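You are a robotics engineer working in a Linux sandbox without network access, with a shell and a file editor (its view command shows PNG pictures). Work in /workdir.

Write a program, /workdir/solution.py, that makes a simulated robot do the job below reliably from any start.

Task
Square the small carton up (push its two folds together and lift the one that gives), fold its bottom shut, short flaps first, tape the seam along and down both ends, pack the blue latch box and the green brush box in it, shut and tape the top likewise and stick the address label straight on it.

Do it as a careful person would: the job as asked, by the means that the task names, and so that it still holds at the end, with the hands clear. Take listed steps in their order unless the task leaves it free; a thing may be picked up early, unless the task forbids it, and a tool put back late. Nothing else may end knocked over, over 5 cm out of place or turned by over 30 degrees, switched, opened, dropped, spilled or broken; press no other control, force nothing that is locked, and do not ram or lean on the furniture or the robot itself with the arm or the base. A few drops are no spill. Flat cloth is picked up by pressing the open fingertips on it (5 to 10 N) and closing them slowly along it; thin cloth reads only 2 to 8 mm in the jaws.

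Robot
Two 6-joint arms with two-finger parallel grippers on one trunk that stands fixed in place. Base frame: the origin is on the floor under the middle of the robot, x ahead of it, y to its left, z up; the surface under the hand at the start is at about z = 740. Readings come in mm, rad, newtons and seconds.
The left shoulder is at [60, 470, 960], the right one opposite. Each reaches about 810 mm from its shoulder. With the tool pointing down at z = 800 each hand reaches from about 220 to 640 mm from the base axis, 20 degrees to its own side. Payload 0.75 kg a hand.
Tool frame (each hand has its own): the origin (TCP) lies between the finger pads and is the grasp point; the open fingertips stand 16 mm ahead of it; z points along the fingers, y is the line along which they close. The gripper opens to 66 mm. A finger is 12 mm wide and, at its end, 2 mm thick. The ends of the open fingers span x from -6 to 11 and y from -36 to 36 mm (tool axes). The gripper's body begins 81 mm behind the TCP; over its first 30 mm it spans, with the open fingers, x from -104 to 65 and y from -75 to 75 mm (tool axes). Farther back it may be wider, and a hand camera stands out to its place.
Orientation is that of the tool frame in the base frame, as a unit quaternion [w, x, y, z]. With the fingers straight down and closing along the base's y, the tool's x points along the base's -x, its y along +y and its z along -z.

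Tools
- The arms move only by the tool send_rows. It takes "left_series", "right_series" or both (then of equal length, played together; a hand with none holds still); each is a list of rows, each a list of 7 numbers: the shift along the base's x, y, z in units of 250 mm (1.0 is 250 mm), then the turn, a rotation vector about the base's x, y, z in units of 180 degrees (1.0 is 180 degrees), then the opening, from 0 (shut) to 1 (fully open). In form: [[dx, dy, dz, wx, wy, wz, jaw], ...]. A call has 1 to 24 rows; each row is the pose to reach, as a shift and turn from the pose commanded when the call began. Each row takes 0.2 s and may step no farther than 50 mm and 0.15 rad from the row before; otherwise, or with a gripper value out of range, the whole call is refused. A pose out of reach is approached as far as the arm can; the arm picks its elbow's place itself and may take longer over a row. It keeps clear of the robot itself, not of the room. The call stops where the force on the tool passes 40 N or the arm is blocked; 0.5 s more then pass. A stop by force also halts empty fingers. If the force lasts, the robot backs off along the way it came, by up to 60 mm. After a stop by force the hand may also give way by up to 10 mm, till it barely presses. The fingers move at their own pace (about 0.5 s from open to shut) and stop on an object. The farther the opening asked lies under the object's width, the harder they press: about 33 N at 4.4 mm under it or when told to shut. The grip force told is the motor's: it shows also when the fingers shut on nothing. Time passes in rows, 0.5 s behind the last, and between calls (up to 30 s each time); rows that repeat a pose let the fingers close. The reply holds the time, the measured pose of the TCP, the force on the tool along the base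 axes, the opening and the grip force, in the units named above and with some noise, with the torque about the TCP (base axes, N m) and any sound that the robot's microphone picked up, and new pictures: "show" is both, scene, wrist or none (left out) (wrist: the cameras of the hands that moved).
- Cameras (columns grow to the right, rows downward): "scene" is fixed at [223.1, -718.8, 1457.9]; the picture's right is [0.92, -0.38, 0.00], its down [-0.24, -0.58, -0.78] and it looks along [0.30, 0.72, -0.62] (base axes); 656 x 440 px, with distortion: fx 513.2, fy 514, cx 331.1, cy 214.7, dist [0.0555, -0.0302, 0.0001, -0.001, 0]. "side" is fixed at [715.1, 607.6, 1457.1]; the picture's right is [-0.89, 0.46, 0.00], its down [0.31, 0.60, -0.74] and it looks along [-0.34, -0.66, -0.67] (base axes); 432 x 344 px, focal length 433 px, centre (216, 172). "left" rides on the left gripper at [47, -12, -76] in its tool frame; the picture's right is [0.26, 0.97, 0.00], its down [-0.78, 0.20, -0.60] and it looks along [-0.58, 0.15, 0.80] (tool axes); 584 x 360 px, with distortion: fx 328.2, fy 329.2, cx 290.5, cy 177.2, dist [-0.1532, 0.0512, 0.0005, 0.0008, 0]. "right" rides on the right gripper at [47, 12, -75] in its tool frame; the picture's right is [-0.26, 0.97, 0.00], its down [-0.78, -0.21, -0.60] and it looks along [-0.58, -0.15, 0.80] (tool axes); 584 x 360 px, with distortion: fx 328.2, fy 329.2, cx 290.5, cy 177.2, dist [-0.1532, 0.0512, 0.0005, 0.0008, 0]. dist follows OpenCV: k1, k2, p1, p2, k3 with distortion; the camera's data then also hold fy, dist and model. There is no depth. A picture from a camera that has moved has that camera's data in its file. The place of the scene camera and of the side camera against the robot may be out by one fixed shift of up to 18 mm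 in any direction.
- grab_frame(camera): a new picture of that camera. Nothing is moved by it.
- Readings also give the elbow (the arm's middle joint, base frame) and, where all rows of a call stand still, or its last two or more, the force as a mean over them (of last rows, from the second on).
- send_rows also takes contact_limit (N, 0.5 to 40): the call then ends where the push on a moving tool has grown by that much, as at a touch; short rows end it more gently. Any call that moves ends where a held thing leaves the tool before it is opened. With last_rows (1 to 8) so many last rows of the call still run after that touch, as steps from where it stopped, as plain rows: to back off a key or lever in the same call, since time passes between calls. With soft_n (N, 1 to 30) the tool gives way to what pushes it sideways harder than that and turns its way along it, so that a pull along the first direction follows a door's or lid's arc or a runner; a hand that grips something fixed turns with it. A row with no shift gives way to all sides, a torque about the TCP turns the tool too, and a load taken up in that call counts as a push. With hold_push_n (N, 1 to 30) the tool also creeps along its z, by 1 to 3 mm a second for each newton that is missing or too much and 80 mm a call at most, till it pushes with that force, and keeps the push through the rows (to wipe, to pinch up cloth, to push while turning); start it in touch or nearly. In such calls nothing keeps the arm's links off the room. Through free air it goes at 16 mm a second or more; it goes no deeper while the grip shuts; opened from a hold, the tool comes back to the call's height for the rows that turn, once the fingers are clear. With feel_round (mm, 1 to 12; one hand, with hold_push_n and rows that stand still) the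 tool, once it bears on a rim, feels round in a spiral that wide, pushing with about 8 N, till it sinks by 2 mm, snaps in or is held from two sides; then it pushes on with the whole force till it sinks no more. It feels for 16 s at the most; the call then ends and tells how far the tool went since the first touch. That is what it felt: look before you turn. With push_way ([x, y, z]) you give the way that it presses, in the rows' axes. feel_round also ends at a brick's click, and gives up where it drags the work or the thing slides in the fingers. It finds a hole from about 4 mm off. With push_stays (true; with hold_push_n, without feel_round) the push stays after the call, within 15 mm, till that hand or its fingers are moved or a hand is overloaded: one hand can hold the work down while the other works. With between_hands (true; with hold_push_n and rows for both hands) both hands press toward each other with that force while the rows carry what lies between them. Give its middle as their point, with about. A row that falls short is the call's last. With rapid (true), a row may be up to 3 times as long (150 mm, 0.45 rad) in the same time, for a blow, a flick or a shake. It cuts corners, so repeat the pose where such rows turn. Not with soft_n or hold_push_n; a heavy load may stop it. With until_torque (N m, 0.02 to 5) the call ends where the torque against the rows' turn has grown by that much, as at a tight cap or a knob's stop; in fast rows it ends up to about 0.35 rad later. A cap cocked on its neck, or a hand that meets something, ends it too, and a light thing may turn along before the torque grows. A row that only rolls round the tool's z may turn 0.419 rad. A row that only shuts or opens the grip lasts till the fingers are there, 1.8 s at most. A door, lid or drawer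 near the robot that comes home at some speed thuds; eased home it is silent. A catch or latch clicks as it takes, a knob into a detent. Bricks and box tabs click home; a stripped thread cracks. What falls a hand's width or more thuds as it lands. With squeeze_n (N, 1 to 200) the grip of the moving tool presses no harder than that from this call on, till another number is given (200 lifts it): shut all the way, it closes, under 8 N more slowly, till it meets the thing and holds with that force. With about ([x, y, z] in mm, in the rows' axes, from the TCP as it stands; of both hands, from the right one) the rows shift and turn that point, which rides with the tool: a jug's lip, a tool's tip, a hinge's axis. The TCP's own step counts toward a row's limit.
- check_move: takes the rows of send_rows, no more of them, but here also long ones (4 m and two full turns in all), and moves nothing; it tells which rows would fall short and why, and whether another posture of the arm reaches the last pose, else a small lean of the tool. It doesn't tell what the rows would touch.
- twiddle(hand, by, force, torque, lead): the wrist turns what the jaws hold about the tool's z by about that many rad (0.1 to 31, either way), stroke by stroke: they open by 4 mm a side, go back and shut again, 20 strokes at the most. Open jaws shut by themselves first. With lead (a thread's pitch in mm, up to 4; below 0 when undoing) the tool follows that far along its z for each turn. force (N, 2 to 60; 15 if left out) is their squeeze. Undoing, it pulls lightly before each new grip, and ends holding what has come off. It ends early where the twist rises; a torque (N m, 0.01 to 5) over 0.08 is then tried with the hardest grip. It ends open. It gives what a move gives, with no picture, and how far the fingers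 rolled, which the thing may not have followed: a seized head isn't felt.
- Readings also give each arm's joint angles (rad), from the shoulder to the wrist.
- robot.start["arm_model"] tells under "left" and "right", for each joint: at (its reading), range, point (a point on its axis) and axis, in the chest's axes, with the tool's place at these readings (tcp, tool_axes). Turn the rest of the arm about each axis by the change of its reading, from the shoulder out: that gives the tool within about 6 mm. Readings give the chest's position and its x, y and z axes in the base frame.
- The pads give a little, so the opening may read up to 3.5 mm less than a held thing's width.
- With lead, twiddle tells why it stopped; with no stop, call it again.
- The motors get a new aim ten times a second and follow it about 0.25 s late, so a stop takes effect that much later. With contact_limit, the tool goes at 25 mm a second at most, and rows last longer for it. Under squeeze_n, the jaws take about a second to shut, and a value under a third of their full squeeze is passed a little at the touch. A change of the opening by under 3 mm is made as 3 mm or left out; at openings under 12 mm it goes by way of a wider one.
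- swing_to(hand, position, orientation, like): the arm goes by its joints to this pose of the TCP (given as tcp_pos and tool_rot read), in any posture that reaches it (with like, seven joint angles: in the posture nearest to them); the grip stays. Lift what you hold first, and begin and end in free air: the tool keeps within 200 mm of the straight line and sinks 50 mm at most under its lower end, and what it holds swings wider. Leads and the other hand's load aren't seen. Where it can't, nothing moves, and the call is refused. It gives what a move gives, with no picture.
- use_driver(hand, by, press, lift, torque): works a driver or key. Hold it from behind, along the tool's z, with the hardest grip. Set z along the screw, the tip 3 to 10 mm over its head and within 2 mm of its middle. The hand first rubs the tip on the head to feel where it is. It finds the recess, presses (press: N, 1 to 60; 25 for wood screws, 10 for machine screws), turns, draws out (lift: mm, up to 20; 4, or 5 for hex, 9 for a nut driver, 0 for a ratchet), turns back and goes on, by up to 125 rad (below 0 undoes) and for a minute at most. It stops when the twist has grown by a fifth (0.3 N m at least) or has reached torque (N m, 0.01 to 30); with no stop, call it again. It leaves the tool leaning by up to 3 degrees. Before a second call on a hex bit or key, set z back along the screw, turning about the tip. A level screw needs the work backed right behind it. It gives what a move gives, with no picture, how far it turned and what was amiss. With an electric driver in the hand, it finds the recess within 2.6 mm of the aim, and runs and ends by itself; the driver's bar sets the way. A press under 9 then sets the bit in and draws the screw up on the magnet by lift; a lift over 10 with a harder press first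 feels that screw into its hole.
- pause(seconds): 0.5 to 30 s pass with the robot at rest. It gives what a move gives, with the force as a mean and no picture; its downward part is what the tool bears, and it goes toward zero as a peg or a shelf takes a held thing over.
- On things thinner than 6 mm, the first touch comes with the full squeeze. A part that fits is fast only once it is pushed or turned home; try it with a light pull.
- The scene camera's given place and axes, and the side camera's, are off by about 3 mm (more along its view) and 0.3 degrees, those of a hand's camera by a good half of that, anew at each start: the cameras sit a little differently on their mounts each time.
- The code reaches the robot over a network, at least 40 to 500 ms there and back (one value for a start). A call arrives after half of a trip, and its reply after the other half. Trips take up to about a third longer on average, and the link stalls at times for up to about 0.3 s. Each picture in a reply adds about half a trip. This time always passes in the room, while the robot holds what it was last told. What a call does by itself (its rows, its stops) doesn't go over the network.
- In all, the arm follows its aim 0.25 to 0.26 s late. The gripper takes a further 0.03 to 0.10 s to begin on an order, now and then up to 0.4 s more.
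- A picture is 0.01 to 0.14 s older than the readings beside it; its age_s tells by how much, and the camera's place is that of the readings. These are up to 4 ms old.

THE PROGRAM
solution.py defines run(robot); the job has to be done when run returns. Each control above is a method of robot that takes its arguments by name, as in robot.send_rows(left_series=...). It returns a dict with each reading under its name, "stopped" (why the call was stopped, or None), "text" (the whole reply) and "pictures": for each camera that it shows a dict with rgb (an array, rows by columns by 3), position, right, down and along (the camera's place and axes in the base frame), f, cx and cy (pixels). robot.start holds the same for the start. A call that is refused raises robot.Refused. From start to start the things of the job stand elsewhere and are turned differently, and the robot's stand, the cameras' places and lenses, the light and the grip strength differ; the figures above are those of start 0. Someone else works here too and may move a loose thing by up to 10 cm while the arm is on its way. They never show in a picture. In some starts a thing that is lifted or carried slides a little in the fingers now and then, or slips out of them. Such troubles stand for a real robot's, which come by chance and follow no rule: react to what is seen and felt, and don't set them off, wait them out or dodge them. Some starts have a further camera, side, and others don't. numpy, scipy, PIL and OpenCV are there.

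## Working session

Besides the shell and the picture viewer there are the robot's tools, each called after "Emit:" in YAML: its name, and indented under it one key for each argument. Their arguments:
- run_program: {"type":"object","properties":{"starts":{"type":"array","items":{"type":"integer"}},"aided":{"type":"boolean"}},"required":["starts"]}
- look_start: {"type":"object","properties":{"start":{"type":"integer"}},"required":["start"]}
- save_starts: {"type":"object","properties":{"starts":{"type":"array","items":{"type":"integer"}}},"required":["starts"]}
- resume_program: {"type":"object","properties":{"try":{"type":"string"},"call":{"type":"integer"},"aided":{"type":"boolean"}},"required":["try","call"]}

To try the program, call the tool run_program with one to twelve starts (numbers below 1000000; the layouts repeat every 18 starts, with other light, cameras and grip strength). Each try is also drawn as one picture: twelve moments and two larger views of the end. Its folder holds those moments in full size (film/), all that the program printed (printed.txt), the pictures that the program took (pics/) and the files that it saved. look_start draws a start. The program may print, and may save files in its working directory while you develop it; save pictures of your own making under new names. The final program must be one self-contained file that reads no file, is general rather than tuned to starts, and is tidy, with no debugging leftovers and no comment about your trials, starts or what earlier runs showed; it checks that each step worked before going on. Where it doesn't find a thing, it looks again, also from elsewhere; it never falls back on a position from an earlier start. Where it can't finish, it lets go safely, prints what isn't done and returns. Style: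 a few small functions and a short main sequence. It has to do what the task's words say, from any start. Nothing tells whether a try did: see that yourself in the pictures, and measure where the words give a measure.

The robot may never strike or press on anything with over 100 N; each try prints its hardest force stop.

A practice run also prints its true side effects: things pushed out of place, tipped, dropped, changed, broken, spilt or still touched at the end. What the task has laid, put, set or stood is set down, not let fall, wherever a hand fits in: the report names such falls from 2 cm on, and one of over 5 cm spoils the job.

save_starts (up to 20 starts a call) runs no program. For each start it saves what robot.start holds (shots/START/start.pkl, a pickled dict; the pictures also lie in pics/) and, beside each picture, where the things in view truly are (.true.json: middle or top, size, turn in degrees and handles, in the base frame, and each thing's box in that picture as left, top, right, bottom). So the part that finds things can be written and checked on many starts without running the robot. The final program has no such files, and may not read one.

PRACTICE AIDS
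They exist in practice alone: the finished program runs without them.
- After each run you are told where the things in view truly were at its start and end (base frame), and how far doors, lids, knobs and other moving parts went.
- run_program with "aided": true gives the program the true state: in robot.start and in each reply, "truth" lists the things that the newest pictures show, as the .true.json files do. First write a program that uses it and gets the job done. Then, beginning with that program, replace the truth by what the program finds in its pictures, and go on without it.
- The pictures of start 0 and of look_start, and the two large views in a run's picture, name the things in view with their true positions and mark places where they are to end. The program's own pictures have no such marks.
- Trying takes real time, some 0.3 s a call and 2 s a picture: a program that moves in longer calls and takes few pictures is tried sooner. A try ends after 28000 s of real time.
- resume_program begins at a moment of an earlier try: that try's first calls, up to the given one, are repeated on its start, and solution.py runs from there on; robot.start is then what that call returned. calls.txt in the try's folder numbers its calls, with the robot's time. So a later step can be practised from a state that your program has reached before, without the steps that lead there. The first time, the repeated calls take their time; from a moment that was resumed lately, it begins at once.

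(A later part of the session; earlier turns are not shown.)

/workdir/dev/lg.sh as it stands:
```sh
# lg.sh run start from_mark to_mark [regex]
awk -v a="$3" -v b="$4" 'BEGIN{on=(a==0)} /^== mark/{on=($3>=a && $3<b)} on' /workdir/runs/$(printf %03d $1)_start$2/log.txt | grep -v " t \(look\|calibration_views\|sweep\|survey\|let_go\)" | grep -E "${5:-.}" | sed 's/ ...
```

View /workdir/tmp/a.png

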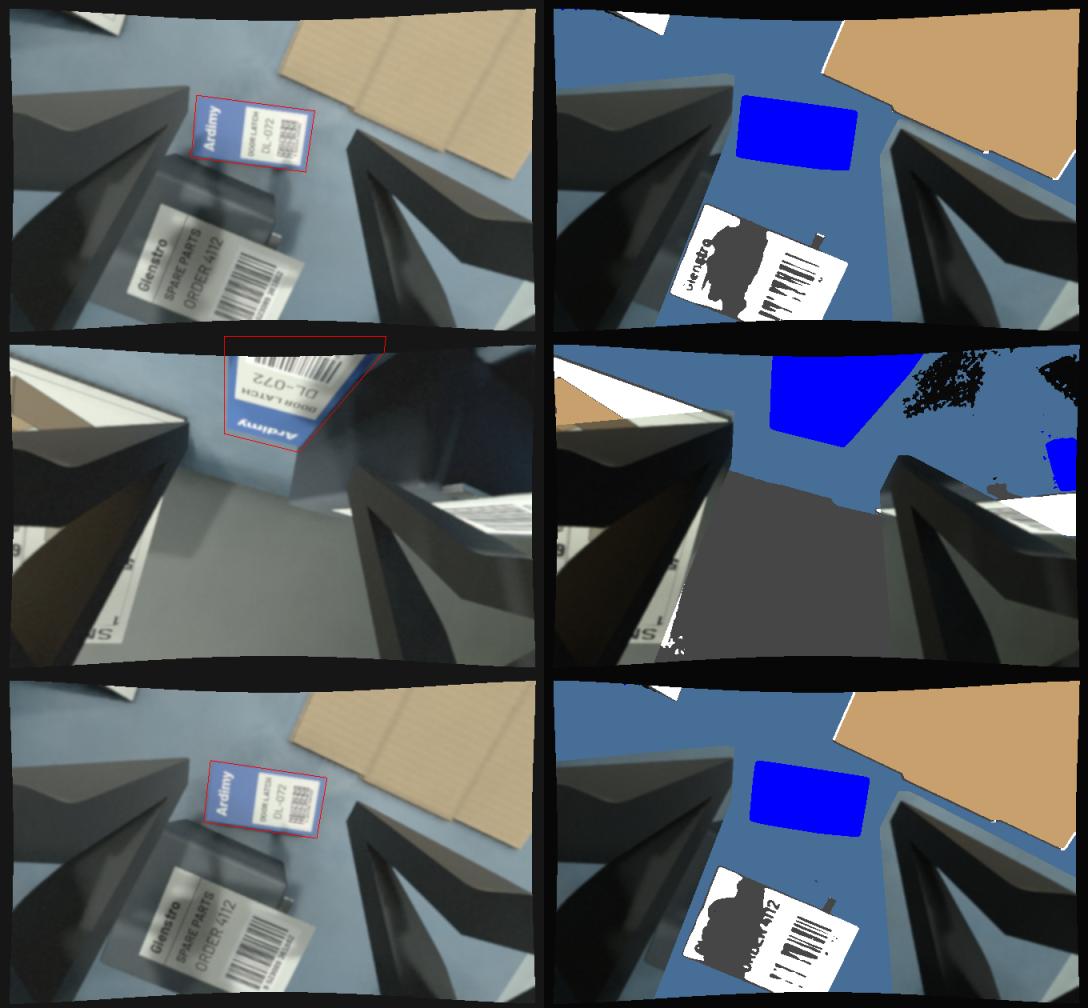

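```bash
cd /workdir && W=200 bash dev/lg.sh 58 90 13 16 | grep -v "SEE" | sed -n 8,75p
```

```text
#442 1196s m take_gun:1623 R(404 -502 929) e(0 1 -2) F(0 0 -5) g22 w88 b[90 ? 90 ?] c(373 -105 792) h135 z+1
#443 1197s g take_gun:1624 R(404 -502 929) e(0 1 -2) F(0 -1 -4) g22 w88 b[90 ? 90 ?] c(373 -105 792) h135 z+1
#446 1212s t gauge_gun:1641 R(549 -244 1063) e(1 0 -1) F(4 0 -2) g22 w88 b[90 ? 90 ?] c(373 -105 792) h135 z+1
   GAUGE tcp [-196.5   31.   -22.3] rot [-0.  -3.5 -0. ]
#451 1230s t tape:1773 L(367 -89 927) e(0 1 -4) F(0 2 0) g66 w88 b[90 ? 90 90] c(373 -104 792) h135 z+1
#453 1234s m hold_down:1687 L(367 -90 866) e(0 0 4) F(3 -5 3) g66 w88 b[90 ? 90 90] c(373 -104 792) h135 z+1
#454 1236s m hold_down:1688 L(366 -87 842) e(-1 3 -4) F(-1 -1 16) g33 w88 b[90 ? 90 90] c(373 -104 792) h135 z+1
#455 1241s m roll:1680 R(622 -290 883) e(1 -2 -4) F(10 1 -5) g22 w88 b[90 ? 90 90] c(373 -104 792) h135 z+1
#458 1247s m roll:1680 R(604 -273 889) e(2 -3 1) F(6 -4 -5) g22 w88 b[90 ? 90 90] c(373 -104 792) h135 z+1
#460 1252s m roll:1680 R(600 -265 939) e(-3 5 2) F(2 -1 -4) g22 w88 b[90 ? 90 90] c(373 -104 792) h135 z+1
#461 1257s m roll:1680 R(547 -217 1008) e(-4 5 3) F(-2 1 -3) g22 w88 b[90 ? 90 90] c(373 -104 792) h135 z+1
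#462 1262s m roll:1680 R(508 -185 1043) e(-2 1 1) F(1 0 -4) g22 w88 b[90 ? 90 90] c(373 -104 792) h135 z+1
#463 1264s m roll:1680 R(501 -180 1032) e(-2 1 -5) F(-1 1 -1) g22 w88 b[90 ? 90 90] c(373 -104 792) h135 z+1
#464 1267s m roll:1680 R(474 -154 1029) e(-3 0 -6) F(-2 -2 -2) g22 w88 b[90 ? 90 90] c(373 -104 792) h135 z+1
#465 1269s m tape:1778 L(367 -88 869) e(0 2 -3) F(1 -2 0) g33 w88 b[90 ? 90 90] c(373 -104 792) h135 z+1
#466 1271s m tape:1779 L(359 -25 898) e(-2 2 -4) F(1 -1 -1) g33 w88 b[90 ? 90 90] c(373 -104 792) h135 z+1
#468 1279s t tape:1780 L(431 -26 891) e(0 1 -5) F(-1 0 -1) g0 w88 b[90 ? 90 90] c(373 -104 792) h135 z+1
#469 1282s m hold_down:1687 L(410 -46 857) e(0 2 -5) F(2 0 -1) g0 w88 b[90 ? 90 90] c(373 -104 792) h135 z+1
#470 1284s m hold_down:1688 L(409 -44 847) e(-1 4 0) F(-7 11 22) g0 w88 b[90 ? 90 90] c(373 -104 792) h135 z+1
  #471 heard: snap
#471 1287s m roll:1680 R(404 -82 1037) e(1 -3 -5) F(0 0 -2) g22 w88 b[90 ? 90 90] c(373 -104 792) h135 z+1
#472 1293s m roll:1680 R(278 47 1015) e(0 0 -4) F(0 2 1) g22 w88 b[90 ? 90 90] c(373 -104 792) h135 z+1
#473 1297s m roll:1680 R(225 100 976) e(-2 1 -4) F(-2 4 -1) g22 w88 b[90 ? 90 90] c(373 -105 792) h135 z+1
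#474 1299s m roll:1680 R(221 105 970) e(0 0 -9) F(-1 10 -4) g22 w88 b[90 ? 90 90] c(373 -105 792) h135 z+1
#475 1301s m roll:1680 R(221 107 968) e(1 1 -7) F(-1 6 -4) g22 w88 b[90 ? 90 90] c(373 -105 792) h135 z+1
#476 1303s m roll:1680 R(220 108 960) e(1 1 -10) F(0 9 -4) g22 w88 b[90 ? 90 90] c(373 -105 792) h135 z+1
#477 1305s m roll:1680 R(218 110 956) e(1 1 -8) F(0 5 -4) g22 w88 b[90 ? 90 90] c(373 -105 792) h135 z+1
#478 1307s m roll:1680 R(219 102 941) e(5 -1 0) F(-2 -2 -6) g23 w88 b[90 ? 90 90] c(373 -105 792) h135 z+1
#479 1310s m roll:1680 R(222 100 915) e(4 1 2) F(-4 12 -3) g23 w88 b[90 ? 90 90] c(374 -105 792) h135 z+1
#480 1313s m roll:1680 R(231 88 929) e(2 -1 -2) F(-2 -4 -6) g24 w88 b[90 ? 90 90] c(374 -105 792) h135 z+1
#481 1315s m roll:1680 R(252 68 954) e(0 0 -2) F(-3 8 -5) g24 w88 b[90 ? 90 90] c(374 -105 792) h135 z+1
#482 1318s m roll:1680 R(266 55 966) e(0 0 -1) F(-3 6 -5) g24 w88 b[90 ? 90 90] c(374 -105 792) h135 z+1
#483 1320s m roll:1680 R(280 42 978) e(-2 2 2) F(-4 1 -5) g24 w88 b[90 ? 90 90] c(374 -105 792) h135 z+1
#484 1323s m roll:1680 R(296 28 986) e(-2 3 3) F(-3 9 -2) g24 w88 b[90 ? 90 90] c(374 -106 792) h135 z+1
#486 1329s m roll:1680 R(238 85 940) e(8 -3 0) F(0 -4 -6) g24 w88 b[90 ? 90 90] c(374 -106 792) h135 z+1
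#487 1332s m roll:1680 R(257 66 965) e(5 -2 0) F(-1 -2 -8) g24 w88 b[90 ? 90 90] c(374 -106 792) h135 z+1
#488 1335s m roll:1680 R(269 54 975) e(2 -1 -1) F(-3 -2 -7) g24 w88 b[90 ? 90 90] c(374 -106 792) h135 z+1
#489 1337s m roll:1680 R(283 40 983) e(1 0 -2) F(-3 8 -5) g24 w88 b[90 ? 90 90] c(374 -106 792) h135 z+1
#490 1340s m roll:1680 R(298 25 989) e(0 0 -2) F(-3 4 -6) g24 w88 b[90 ? 90 90] c(374 -106 792) h135 z+1
#492 1347s m roll:1680 R(237 86 925) e(8 -2 0) F(0 6 -4) g24 w88 b[90 ? 90 90] c(374 -106 792) h135 z+1
#493 1350s m roll:1680 R(255 66 950) e(4 -1 0) F(-2 1 -6) g24 w88 b[90 ? 90 90] c(374 -106 792) h135 z+1
#494 1352s m roll:1680 R(267 54 961) e(0 0 0) F(-3 8 -4) g24 w88 b[90 ? 90 90] c(374 -106 792) h135 z+1
#495 1355s m roll:1680 R(279 41 974) e(-2 1 4) F(-5 -3 -5) g24 w88 b[90 ? 90 90] c(374 -107 792) h135 z+1
#496 1357s m roll:1680 R(295 28 980) e(-3 3 4) F(-5 3 -4) g24 w88 b[90 ? 90 90] c(374 -107 792) h135 z+1
FAILED tape the top : the tape is not cut
#498 1359s g let_go:1884 L(411 -46 848) e(1 2 1) F(4 -4 0) g12 w88 b[90 ? 90 90] c(401 -117 792) h139 z+1
#499 1362s m let_go:1885 L(417 -22 922) e(-1 1 -4) F(3 -3 1) g12 w88 b[90 ? 90 90] c(405 -112 792) h142 z+1
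#501 1369s m put_back:1655 R(300 24 1017) e(2 -1 1) F(1 1 -4) g22 w88 b[90 ? 90 90] c(410 -115 792) h142 z+1
#503 1380s t put_back:1656 R(406 -502 923) e(1 1 -3) F(2 -1 -4) g22 w88 b[90 ? 90 ?] c(410 -116 792) h142 z+1
#504 1385s m put_back:1657 R(408 -502 771) e(4 1 -1) F(-1 1 -4) g22 w88 b[90 ? 90 90] c(410 -115 792) h142 z+1
#505 1387s m put_back:1659 R(406 -502 748) e(1 1 -3) F(2 -1 -1) g22 w88 b[90 ? 90 90] c(410 -115 792) h142 z+1
#506 1389s g put_back:1660 R(405 -502 748) e(1 1 -3) F(-1 0 -2) g66 w88 b[90 ? 90 90] c(410 -116 792) h142 z+1
#507 1392s m put_back:1662 R(393 -511 839) e(1 1 -1) F(-2 0 0) g66 w88 b[90 ? 90 ?] c(410 -116 792) h142 z+1
#515 1413s t tape:1770 L(309 371 998) e(-2 1 -2) F(0 0 0) g66 w88 b[90 ? ? 90] c(410 -115 792) h142 z+1
#516 1418s t approach:823 R(478 -450 884) e(0 1 -7) F(0 0 -2) g66 w88 b[90 ? ? 90] c(410 -115 792) h142 z+1
#520 1425s m take_gun:1614 R(409 -499 803) e(1 3 -3) F(0 0 -1) g66 w88 b[90 ? ? 90] c(410 -115 792) h142 z+1
#523 1431s m take_gun:1616 R(408 -502 749) e(0 0 -2) F(0 0 1) g66 w88 b[90 ? ? 90] c(409 -116 792) h142 z+1
#524 1435s g take_gun:1617 R(408 -502 750) e(0 0 -2) F(-1 1 0) g22 w88 b[90 ? ? 90] c(409 -116 792) h142 z+1
#525 1436s g take_gun:1618 R(408 -502 750) e(0 0 -2) F(-2 1 0) g22 w88 b[90 ? ? 90] c(409 -116 792) h142 z+1
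#527 1443s m take_gun:1623 R(407 -501 930) e(-1 1 -1) F(2 -1 -4) g22 w88 b[90 ? ? ?] c(410 -116 792) h142 z+1
#528 1445s g take_gun:1624 R(407 -501 930) e(-1 1 -1) F(1 -1 -4) g22 w88 b[90 ? ? ?] c(410 -116 792) h142 z+1
#531 1458s t gauge_gun:1641 R(603 -231 1061) e(0 -2 -3) F(-2 0 -6) g22 w88 b[90 ? ? 90] c(410 -115 792) h142 z+1
   GAUGE tcp [-198.7   31.   -14.4] rot [-0.  -4.3 -0. ]
#537 1478s t tape:1773 L(402 -103 932) e(0 -1 1) F(-1 0 0) g66 w88 b[90 ? ? 90] c(410 -115 792) h142 z+1
#538 1481s m hold_down:1687 L(402 -102 860) e(0 0 -1) F(-3 6 -2) g66 w88 b[90 ? ? 90] c(410 -115 792) h142 z+1
#539 1483s m hold_down:1688 L(401 -100 842) e(0 2 -5) F(-1 0 16) g33 w88 b[90 ? ? 90] c(410 -116 792) h142 z+1
#540 1487s m roll:1680 R(639 -256 939) e(0 -2 0) F(9 0 -2) g22 w88 b[90 ? ? 90] c(410 -116 792) h142 z+1
  #542 heard: rip snap rip
```

```bash
cd /workdir && W=200 bash dev/lg.sh 58 87 13 16 | grep -v "SEE" | grep -B12 -A3 FAILED; echo; W=200 bash dev/lg.sh 58 75 6 7 | grep -v "SEE" | grep -B8 -A3 "FAILED.*blocked"; python3 tmp/g20.py 058
```

```text
== mark 13 call 413 tape the top
#414 1040s t tape:1770 L(311 372 999) e(1 2 -1) F(1 0 1) g66 w88 b[90 ? 90 90] c(373 -100 792) h136 z+1
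#416 1046s t approach:823 R(508 -490 887) e(2 -2 -4) F(2 -1 -1) g66 w88 b[90 ? 90 ?] c(372 -101 792) h137 z+1
#420 1052s m take_gun:1614 R(419 -507 804) e(1 0 -2) F(-2 0 0) g66 w88 b[90 ? 90 90] c(372 -101 792) h137 z+1
#423 1057s m take_gun:1616 R(420 -509 749) e(3 -2 -3) F(1 -1 -1) g66 w88 b[90 ? 90 90] c(372 -101 793) h137 z+1
#424 1061s g take_gun:1617 R(419 -508 749) e(2 -1 -2) F(-2 1 0) g22 w88 b[90 ? 90 90] c(372 -101 793) h137 z+1
#425 1062s g take_gun:1618 R(420 -508 749) e(2 -1 -2) F(-2 0 1) g22 w88 b[90 ? 90 90] c(372 -101 793) h137 z+1
  #426 STOP row 10 (right hand): the held thing left the tool; the commanded pose is now th
FAILED tape the top : the tape gun has slipped out of the right hand
#428 1067s g let_go:1884 L(311 371 998) e(1 1 -2) F(1 -1 0) g66 w88 b[90 ? 90 ?] c(372 -101 792) h137 z+1
#429 1069s m let_go:1885 L(304 375 1087) e(0 2 -2) F(-2 1 -2) g66 w88 b[90 ? 90 ?] c(372 -101 792) h137 z+1
#431 1073s g let_go:1884 R(424 -508 832) e(1 1 0) F(3 0 1) g12 w88 b[90 ? 90 ?] c(372 -101 792) h137 z+1

#221 556s g let_go:1884 L(308 371 999) e(-2 1 -1) F(-1 0 -1) g66 w88 b[95 ? ? 49] c(361 -104 866) h136
#222 558s m let_go:1885 L(303 373 1087) e(-1 0 -2) F(0 0 0) g66 w88 b[95 ? 46 49] c(361 -103 866) h135
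#224 562s g let_go:1884 R(424 -511 934) e(1 0 3) F(1 0 -2) g66 w88 b[95 ? ? 49] c(361 -104 866) h136
#225 564s m let_go:1885 R(412 -513 1021) e(-4 -1 0) F(-1 1 0) g66 w88 b[95 94 ? 49] c(361 -104 866) h136
#231 583s t tape:1770 L(308 371 997) e(-2 1 -3) F(2 0 0) g66 w88 b[95 94 46 49] c(361 -104 866) h136
  #243 STOP row 5 (right hand): the arm was blocked (forearm on something outside); the com
  #244 STOP row 10 (right hand): the arm was blocked (forearm on something outside); the co
  #245 STOP row 18 (right hand): the arm was blocked (forearm on something outside); the co
FAILED tape the bottom : an arm is blocked
#247 659s g let_go:1884 L(308 370 998) e(-2 1 -2) F(1 0 0) g66 w88 b[? 94 ? ?] c(361 -105 866) h136
#248 662s m let_go:1885 L(302 374 1087) e(-2 1 -3) F(1 1 -1) g66 w? b[? ? ? ?]
#250 665s g let_go:1884 R(570 -696 988) e(0 0 0) F(2 -1 1) g66 w88 b[? 94 ? ?] c(361 -105 866) h136
058_start75 start ( -1 y  0 r  2) mid (-10 y -4 r  3) far ( -4 y  2 r  1) edge ( -5 y  2 r  1) wall ( -2 y  3 r  1) ( -2 y  3 r  2) ||||||r|r||S|
058_start75 start ( -1 y  2 r  2) mid (  2 y  3 r  1) far (  3 y  2 r  0) edge (  2 y  2 r  0) wall (  4 y -1 r  0) (  6 y  0 r  0) ||||||r|r|SrSr|S|
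058_start79 start (  7 y  1 r  0) mid (  8 y  0 r  1) far ( 16 y  1 r  0) edge ( 15 y  1 r -1) wall ( 18 y  4 r -4) ( 15 y  6 r -3) ||||||S|
058_start79 start (  3 y  2 r  1) mid (  1 y -1 r  1) far (  9 y  1 r  0) edge (  3 y  2 r  1) wall (  3 y  7 r -3) (  2 y  7 r -1) |||r|r||S|
058_start79 start ( -1 y  0 r  0) mid ( -3 y  1 r  1) far (  2 y  1 r  0) edge (  2 y  1 r  0) wall (  4 y -2 r  0) (  3 y -2 r  1) |||||r|rSr|Sr|S|
058_start86 start (  3 y -1 r  1) mid (  0 y  0 r  1) far (  3 y -1 r  0) edge ( -3 y  0 r  1) wall ( -4 y  8 r -5) ( -4 y  9 r -5) |||r||r|S|
058_start86 start (  2 y  2 r  1) mid ( -5 y -1 r  1) far (  3 y  0 r  0) edge (  1 y -1 r  1) wall (  3 y -1 r -3) (  2 y  0 r -1) |||r||r|S|
058_start87 start ( -4 y -2 r  3) mid ( -7 y -3 r  4) far (-12 y  5 r  5) edge (-12 y  4 r  5) wall (-15 y  8 r  3) (-15 y 10 r  2) |||r|||S|
058_start87 start (  0 y  0 r  3) mid ( -9 y -2 r  4) far ( -6 y  4 r  3) edge ( -9 y  5 r  3) wall (-12 y  6 r  1) (-12 y  6 r  1) |||r|||S|
058_start88 start (  6 y  1 r  1) mid ( -1 y -2 r  2) far (  8 y  0 r  0) edge (  3 y  1 r  0) wall (  2 y  2 r  0) (  3 y  2 r  1) |||r||r|S|
058_start88 start ( -4 y  0 r  2) mid (-11 y -3 r  3) far (  2 y  2 r  0) edge (  3 y  1 r  0) wall (  4 y -1 r  0) (  2 y  0 r  1) ||||r||r|S|
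058_start89 start (  0 y  1 r  0) mid ( -2 y  2 r  0) far (  1 y -1 r  0) edge ( -4 y  0 r  1) wall ( -1 y  2 r  1) (  1 y  2 r  2) |||r||r||S|
058_start89 start ( -1 y  1 r  1) mid ( -2 y  3 r  1) far (  4 y  0 r  0) edge (  0 y  1 r  0) wall (  3 y -1 r -1) (  2 y  0 r  1) ||r||r|rS|
058_start90 start (  5 y -3 r  1) mid (  3 y  2 r  2) far ( -1 y  2 r  3) edge (  2 y  1 r  2) wall (  1 y  7 r -2) ( -3 y 10 r -2) |||r||r|S|
058_start90 start ( -8 y  1 r  5) mid (-11 y  2 r  7) far (-32 y 12 r  9) edge (-30 y 12 r  9) wall (-51 y 21 r  6) (-57 y 24 r  6) ||||||||||||||||||||||
058_start90 start (  3 y -4 r -1) mid ( -3 y -2 r  1) far ( -2 y  1 r  2) edge (  0 y  0 r  1) wall (-11 y  8 r -1) (-19 y 13 r -2) ||||r|||S|
058_start91 start (  5 y  1 r  2) mid (  6 y  2 r  1) far (  2 y  0 r  1) edge ( -4 y -1 r  1) wall ( -2 y  2 r -1) ( -6 y  2 r  0) |||||r|r||S|
058_start91 start ( -1 y  0 r  2) mid ( -3 y  3 r  2) far ( -2 y  3 r  1) edge (  3 y  1 r  1) wall (  2 y -1 r  0) (  3 y  0 r  1) |||||r|r|SrSr|SrS|
```

```bash
cd /workdir && cat tmp/g20.py; python3 tmp/g20.py 057 | cut -c1-150; cat dev/gl.py; python3 dev/gl.py 58 90 436 484
```

```text
# lateral place and yaw of the true roller at start, at the far edge and on the far wall
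import sys, glob; sys.path.insert(0,'/workdir/dev')
from gunlog import *
for d in sorted(sum([glob.glob('/workdir/runs/%s_start*'%r) for r in sys.argv[1:]],[])):
    start=int(d.split('start')[1]); C=calls(d); T={}; arm=S.Arm('right',pickle.load(open('/workdir/shots/%d/start.pkl'%(start%18),'rb'))); rows=[]; cur={}
    for n,k,r,x in C:
        T.update({t['name']:t for t in r.get('truth',[])})
        if not x or n!='send_rows' or 'right_series' not in k or 'yellow tape gun' not in T: continue
        names=[w[0] for w in x['who']]; ph=[p for p in ('start_tape','draw_tape','cut_tape','put_back') if p in names]
        if not ph: continue
        t=T['yellow tape gun']; arm.read(r); arm.offset=x['cal']['right'][0]; p,R=arm.pose; G0=R@S.GRIP[1].T
        if arm.gap>30: continue
        if ph[0]=='put_back':
            if cur: rows.append(cur); cur={}
            continue
        o,G,_=gun_axes(t,G0); c,Rc=S.cframe(T); cart=S.Thing(c,S.nearest(S.bearing(Rc[:,0]),135)); l=cart.local(o)-(0,0,S.TOP); w=cart.axes@G[:,2]
        cur.setdefault(ph[0],[]).append((l[1],math.degrees(math.asin(w[0])),math.degrees(math.asin(w[2])),l[0],l[2],r['text'].partition('heard')[2].partition('\n')[0]))
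    for c in rows:
        if 'cut_tape' not in c: continue
        f=lambda v:'(%3d y%3d r%3d)'%tuple(np.round(v[:3]))
        print(d[-11:],'start',f(c['start_tape'][-3]),'mid',f(c['draw_tape'][0]),'far',f(c['draw_tape'][2]),'edge',f(c['draw_tape'][-1]),'wall',f(c['cut_tape'][0]),f(c['cut_tape'][1]),'|'.join(v[5].replace('rip','r').replace('snap','S').replace(', ','').strip(': ') for v in c['draw_tape'][3:]+c['cut_tape']))
057_start72 start (  4 y -1 r  2) mid ( -5 y -5 r  3) far (-12 y  5 r  5) edge (-13 y  6 r  4) wall (-19 y 11 r  3) (-27 y 15 r  3) ||||r|||S|
057_start72 start ( -3 y -4 r  3) mid ( -6 y  0 r  5) far (-12 y  3 r  4) edge (-14 y  4 r  3) wall (-26 y 16 r -1) (-30 y 17 r  0) ||r|||S|
057_start72 start (  6 y -1 r  2) mid (  3 y  2 r  2) far (-13 y  2 r  5) edge (-13 y  2 r  4) wall (-13 y  9 r  1) (-15 y 10 r  1) |||r|r||S|
057_start72 start (  0 y -2 r  2) mid ( -3 y -2 r  3) far (-10 y  6 r  5) edge (-15 y  7 r  5) wall (-26 y 12 r  3) (-29 y 13 r  3) ||||||S|
057_start72 start ( -5 y -1 r  3) mid ( -8 y  0 r  4) far (-19 y  8 r  6) edge (-27 y 10 r  7) wall (-49 y 20 r  5) (-55 y 22 r  6) |||S|||
057_start72 start (  5 y  1 r  1) mid ( -4 y -4 r  2) far (  3 y  3 r  1) edge (  3 y  3 r  1) wall ( -3 y  6 r -2) ( -3 y  7 r -2) |||r|||S|
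057_start78 start (  1 y -1 r -1) mid ( -4 y -1 r  0) far ( -7 y  1 r  0) edge ( -6 y -1 r  1) wall ( -4 y  7 r -6) ( -4 y  7 r -5) |||||r|r||S|
057_start78 start ( -2 y -1 r  1) mid ( -1 y  0 r  1) far ( -9 y  4 r  2) edge ( -3 y  2 r  1) wall ( -7 y  6 r -3) ( -6 y  7 r -5) r|||||||r|rSr||S|
057_start80 start (  2 y -1 r  1) mid ( -1 y -2 r  1) far (  0 y  1 r  0) edge (  0 y  1 r  1) wall ( -3 y 10 r -6) ( -4 y 11 r -5) |||r||r|S|
057_start80 start (  2 y  1 r  2) mid (  1 y  4 r  2) far (  0 y  3 r  0) edge ( -1 y  2 r  2) wall ( -4 y  7 r -5) ( -6 y  8 r -4) |||r||r|S|
057_start81 start (  2 y  0 r  1) mid ( -3 y -3 r  1) far ( -3 y  1 r  0) edge ( -5 y  0 r  2) wall ( -6 y  9 r -6) ( -6 y 10 r -5) r||||rr|||S|
057_start81 start (  1 y  0 r  0) mid ( -5 y -2 r  0) far ( -6 y  3 r  0) edge ( -5 y  1 r  1) wall ( -4 y  3 r -5) ( -5 y  3 r -3) r|||||r||SrSr|SrSr
057_start82 start (  7 y  2 r  0) mid (  1 y -2 r  0) far (  3 y  2 r  0) edge ( -2 y  2 r  1) wall (  2 y  1 r  0) (  0 y  2 r  2) |||r||r|rS|
057_start82 start (  1 y  1 r  2) mid ( -1 y  4 r  2) far ( -1 y  3 r  0) edge ( -3 y  3 r  0) wall ( -3 y -1 r  1) ( -1 y  0 r  2) ||r|||S|
057_start83 start (  1 y  1 r  2) mid ( -1 y  0 r  1) far ( -3 y  3 r  0) edge ( -9 y  2 r  2) wall ( -2 y  5 r -1) ( -5 y  6 r  0) |r||||r|r||S|
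057_start83 start ( -3 y  0 r  2) mid ( -1 y  4 r  2) far ( -3 y  4 r  0) edge ( -9 y  3 r  2) wall ( -5 y  4 r -2) ( -7 y  5 r -1) ||||r|r||S|
# gl.py run start lo hi : true roller against the program's estimate
import sys; sys.path.insert(0,'/workdir/dev')
from gunlog import *
run,start,lo,hi=map(int,sys.argv[1:5]); d='/workdir/runs/%03d_start%d'%(run,start); C=calls(d); T={}
arm=S.Arm('right',pickle.load(open('/workdir/shots/%d/start.pkl'%(start%18),'rb')))
for n,k,r,x in C:
    T.update({t['name']:t for t in r.get('truth',[])})
    if not x or not lo<=x['n']<=hi or n!='send_rows' or 'right_series' not in k or 'yellow tape gun' not in T: continue
    t=T['yellow tape gun']; arm.read(r); arm.offset=x['cal']['right'][0]; p,R=arm.pose; G0=R@S.GRIP[1].T; o,G,_=gun_axes(t,G0)
    if arm.gap>30: continue
    c,Rc=S.cframe(T); cart=S.Thing(c,S.nearest(S.bearing(Rc[:,0]),135)); l=cart.local(o)-(0,0,S.TOP); u=cart.axes@G[:,0]
    axle=R@S.GRIP[1][2]; m=cart.local(p+S.rot(axle,S.flex(arm.torque@axle,arm.squeeze))@R@(-S.GRIP[0]@S.GRIP[1]))-(0,0,S.TOP)
    who=[w for w in x['who'] if w[0] not in('play','move','g','f','roll','run','send','shift','travel','trim','grip')][-1]
    print('#%d %s (%d %d %d) p%d err%s rot%s tcp%s g%.0f %s'%(x['n'],who[0][:6]+str(who[1])[-2:],*l,math.degrees(math.atan2(-u[2],-u[0])),(m-l).round().astype(int),np.degrees(S.rotvec(G0.T@G)).round().astype(int),(G.T@(p-o)).round().astype(int),arm.gap,r['text'].partition('heard')[2].partition('\n')[0][2:20]))
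#439 take_g17 (-367 -88 -77) p0 err[   7  -30 -127] rot[  0 -42   0] tcp[-181   35   -6] g22 
#440 take_g18 (-367 -88 -77) p0 err[   7  -30 -127] rot[  0 -42   0] tcp[-181   34   -5] g22 
#441 take_g23 (-366 -109 -81) p76 err[ -1  -8 -17] rot[ 0 -7  0] tcp[-188   35   -7] g22 
#442 take_g23 (-364 -114 -10) p76 err[  5  -3 -12] rot[ 2 -5  0] tcp[-189   35   -7] g22 
#443 take_g24 (-364 -114 -10) p76 err[  5  -3 -12] rot[ 3 -5  0] tcp[-189   35   -7] g22 
#444 gauge_41 (-233 -25 124) p128 err[ -4   0 -12] rot[ 2 -4  0] tcp[-189   29   -8] g22 
#445 gauge_41 (-128 -40 106) p129 err[-9 18 -6] rot[ 1 -5  0] tcp[-193   24  -15] g22 
#446 gauge_41 (-163 -19 42) p100 err[ 6 27  2] rot[ 0 -5  0] tcp[-196   28  -21] g22 
#455 start_98 (-150 3 -53) p141 err[ 3 26  0] rot[ 0 -5  0] tcp[-192   28  -22] g22 
#456 start_99 (-149 3 -52) p141 err[ 4 27 -1] rot[ 0 -5  0] tcp[-191   28  -23] g22 
#457 start_99 (-149 3 -48) p141 err[ 3 28 -2] rot[ 0 -5  0] tcp[-191   29  -23] g22 
#458 start_00 (-126 3 -47) p141 err[ 2 27 -2] rot[ 0 -5  3] tcp[-192   29  -22] g22 rip
#460 start_02 (-118 -4 4) p141 err[10 34  9] rot[-2 -7  4] tcp[-192   29  -21] g22 rip, rip
#461 start_07 (-105 -9 9) p114 err[10 41  3] rot[-2 -9  0] tcp[-194   28  -20] g22 rip
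#462 start_08 (-92 -7 23) p100 err[ 7 38  2] rot[ 2 -9  1] tcp[-196   27  -19] g22 
#463 start_09 (-94 -10 9) p97 err[ 6 38  1] rot[  3 -10   0] tcp[-196   27  -18] g22 
#464 start_10 (-49 -14 9) p99 err[ 7 40  0] rot[  0 -10   0] tcp[-195   27  -18] g22 
#471 draw_t15 (24 -11 10) p91 err[ 5 38 -1] rot[  3 -10   0] tcp[-195   26  -16] g22 snap
#472 draw_t16 (89 -31 12) p52 err[-1 66 -6] rot[ -1 -20   1] tcp[-197   28  -11] g22 
#473 draw_t17 (121 -31 4) p35 err[-1 68 -7] rot[  0 -21   0] tcp[-197   29   -9] g22 
#474 draw_t20 (129 -31 -2) p35 err[-1 68 -7] rot[  0 -21   0] tcp[-197   28   -9] g22 
#475 draw_t20 (131 -31 -5) p35 err[-1 68 -7] rot[  0 -21   0] tcp[-197   29   -9] g22 
#476 draw_t20 (133 -31 -13) p35 err[ 0 68 -8] rot[  0 -21   0] tcp[-197   29   -9] g22 
#477 draw_t20 (134 -30 -16) p35 err[ 2 67 -9] rot[ -1 -20   0] tcp[-197   28   -9] g22 
#478 cut_ta30 (128 -50 -24) p33 err[-13  89  -2] rot[  6 -29  -5] tcp[-197   29   -7] g23 
#479 cut_ta31 (130 -56 -48) p33 err[-21  96   2] rot[  8 -32  -5] tcp[-195   29   -7] g23 
#480 cut_ta33 (130 -58 -48) p40 err[-23  96   1] rot[  8 -32  -7] tcp[-196   28   -7] g24 
#481 cut_ta35 (134 -57 -43) p53 err[-26  95  -4] rot[  9 -32  -8] tcp[-195   27   -8] g24 
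#482 cut_ta35 (137 -58 -39) p61 err[-29  94  -6] rot[ 10 -32  -9] tcp[-195   27   -8] g24 
#483 cut_ta35 (140 -57 -32) p69 err[-27  95 -11] rot[  9 -32 -10] tcp[-195   26   -9] g24 
#484 cut_ta35 (143 -56 -26) p77 err[-28  94 -15] rot[ 11 -32 -10] tcp[-194   26   -9] g24 
```

```bash
cd /workdir; grep -h GAUGE runs/058_start*/log.txt runs/057_start*/log.txt | sed 's/ *GAUGE//' | tr '\n' ';' | cut -c1-2600
```

```text
 tcp [-194.2   31.   -18.9] rot [-0.   0.8 -0. ]; tcp [-189.1   31.   -12.1] rot [-0.   0.9 -0. ]; tcp [-189.2   31.   -10.9] rot [-0.   2.1 -0. ]; tcp [-193.5   31.    -9.1] rot [-0.   1.5 -0. ]; tcp [-199.6   31.   -16.8] rot [-0.  -1.2 -0. ]; tcp [-197.5   31.   -14.6] rot [-0. -2. -0.]; tcp [-202.8   31.    -9.1] rot [-0.   0.8 -0. ]; tcp [-193.6   31.   -13.8] rot [-0.   0.4 -0. ]; tcp [-199.2   31.   -10.9] rot [-0.   1.4 -0. ]; tcp [-194.6   31.   -18.8] rot [-0.  -0.9 -0. ]; tcp [-196.5   31.   -18.9] rot [-0.  -0.7 -0. ]; tcp [-195.9   31.   -20.6] rot [-0.  -0.3 -0. ]; tcp [-195.3   31.   -19.9] rot [-0.   1.5 -0. ]; tcp [-201.9   31.     2.8] rot [-0.   3.1 -0. ]; tcp [-208.2   31.    -7.1] rot [-0.   1.3 -0. ]; tcp [-195.7   31.   -19.1] rot [-0.  -2.5 -0. ]; tcp [-196.5   31.   -22.3] rot [-0.  -3.5 -0. ]; tcp [-198.7   31.   -14.4] rot [-0.  -4.3 -0. ]; tcp [-189.9   31.   -20.5] rot [-0.  -0.3 -0. ]; tcp [-188.5   31.   -21.2] rot [-0.   0.4 -0. ]; tcp [-196.5   31.   -24.1] rot [-0.  -2.1 -0. ]; tcp [-196.8   31.   -23.8] rot [-0.  -3.2 -0. ]; tcp [-197.8   31.   -22.7] rot [-0.  -1.6 -0. ]; tcp [-196.6   31.   -25.2] rot [-0.  -2.5 -0. ]; tcp [-193.5   31.   -23.5] rot [-0. -2. -0.]; tcp [-194.8   31.   -23.5] rot [-0. -2. -0.]; tcp [-199.7   31.    -4.6] rot [-0.  -2.2 -0. ]; tcp [-192.8   31.   -12.2] rot [-0.  -1.5 -0. ]; tcp [-197.3   31.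   -12.1] rot [-0.   0.3 -0. ]; tcp [-197.9   31.   -16.4] rot [-0.   0.2 -0. ]; tcp [-194.6   31.   -11.4] rot [-0.   0.5 -0. ]; tcp [-197.9   31.    -7.4] rot [-0.   2.6 -0. ]; tcp [-191.    31.   -11.2] rot [-0.   2.2 -0. ]; tcp [-189.1   31.   -10.7] rot [-0.   2.3 -0. ]; tcp [-193.3   31.   -12.7] rot [-0.   1.3 -0. ]; tcp [-192.5   31.   -16.1] rot [-0.   0.7 -0. ];
```

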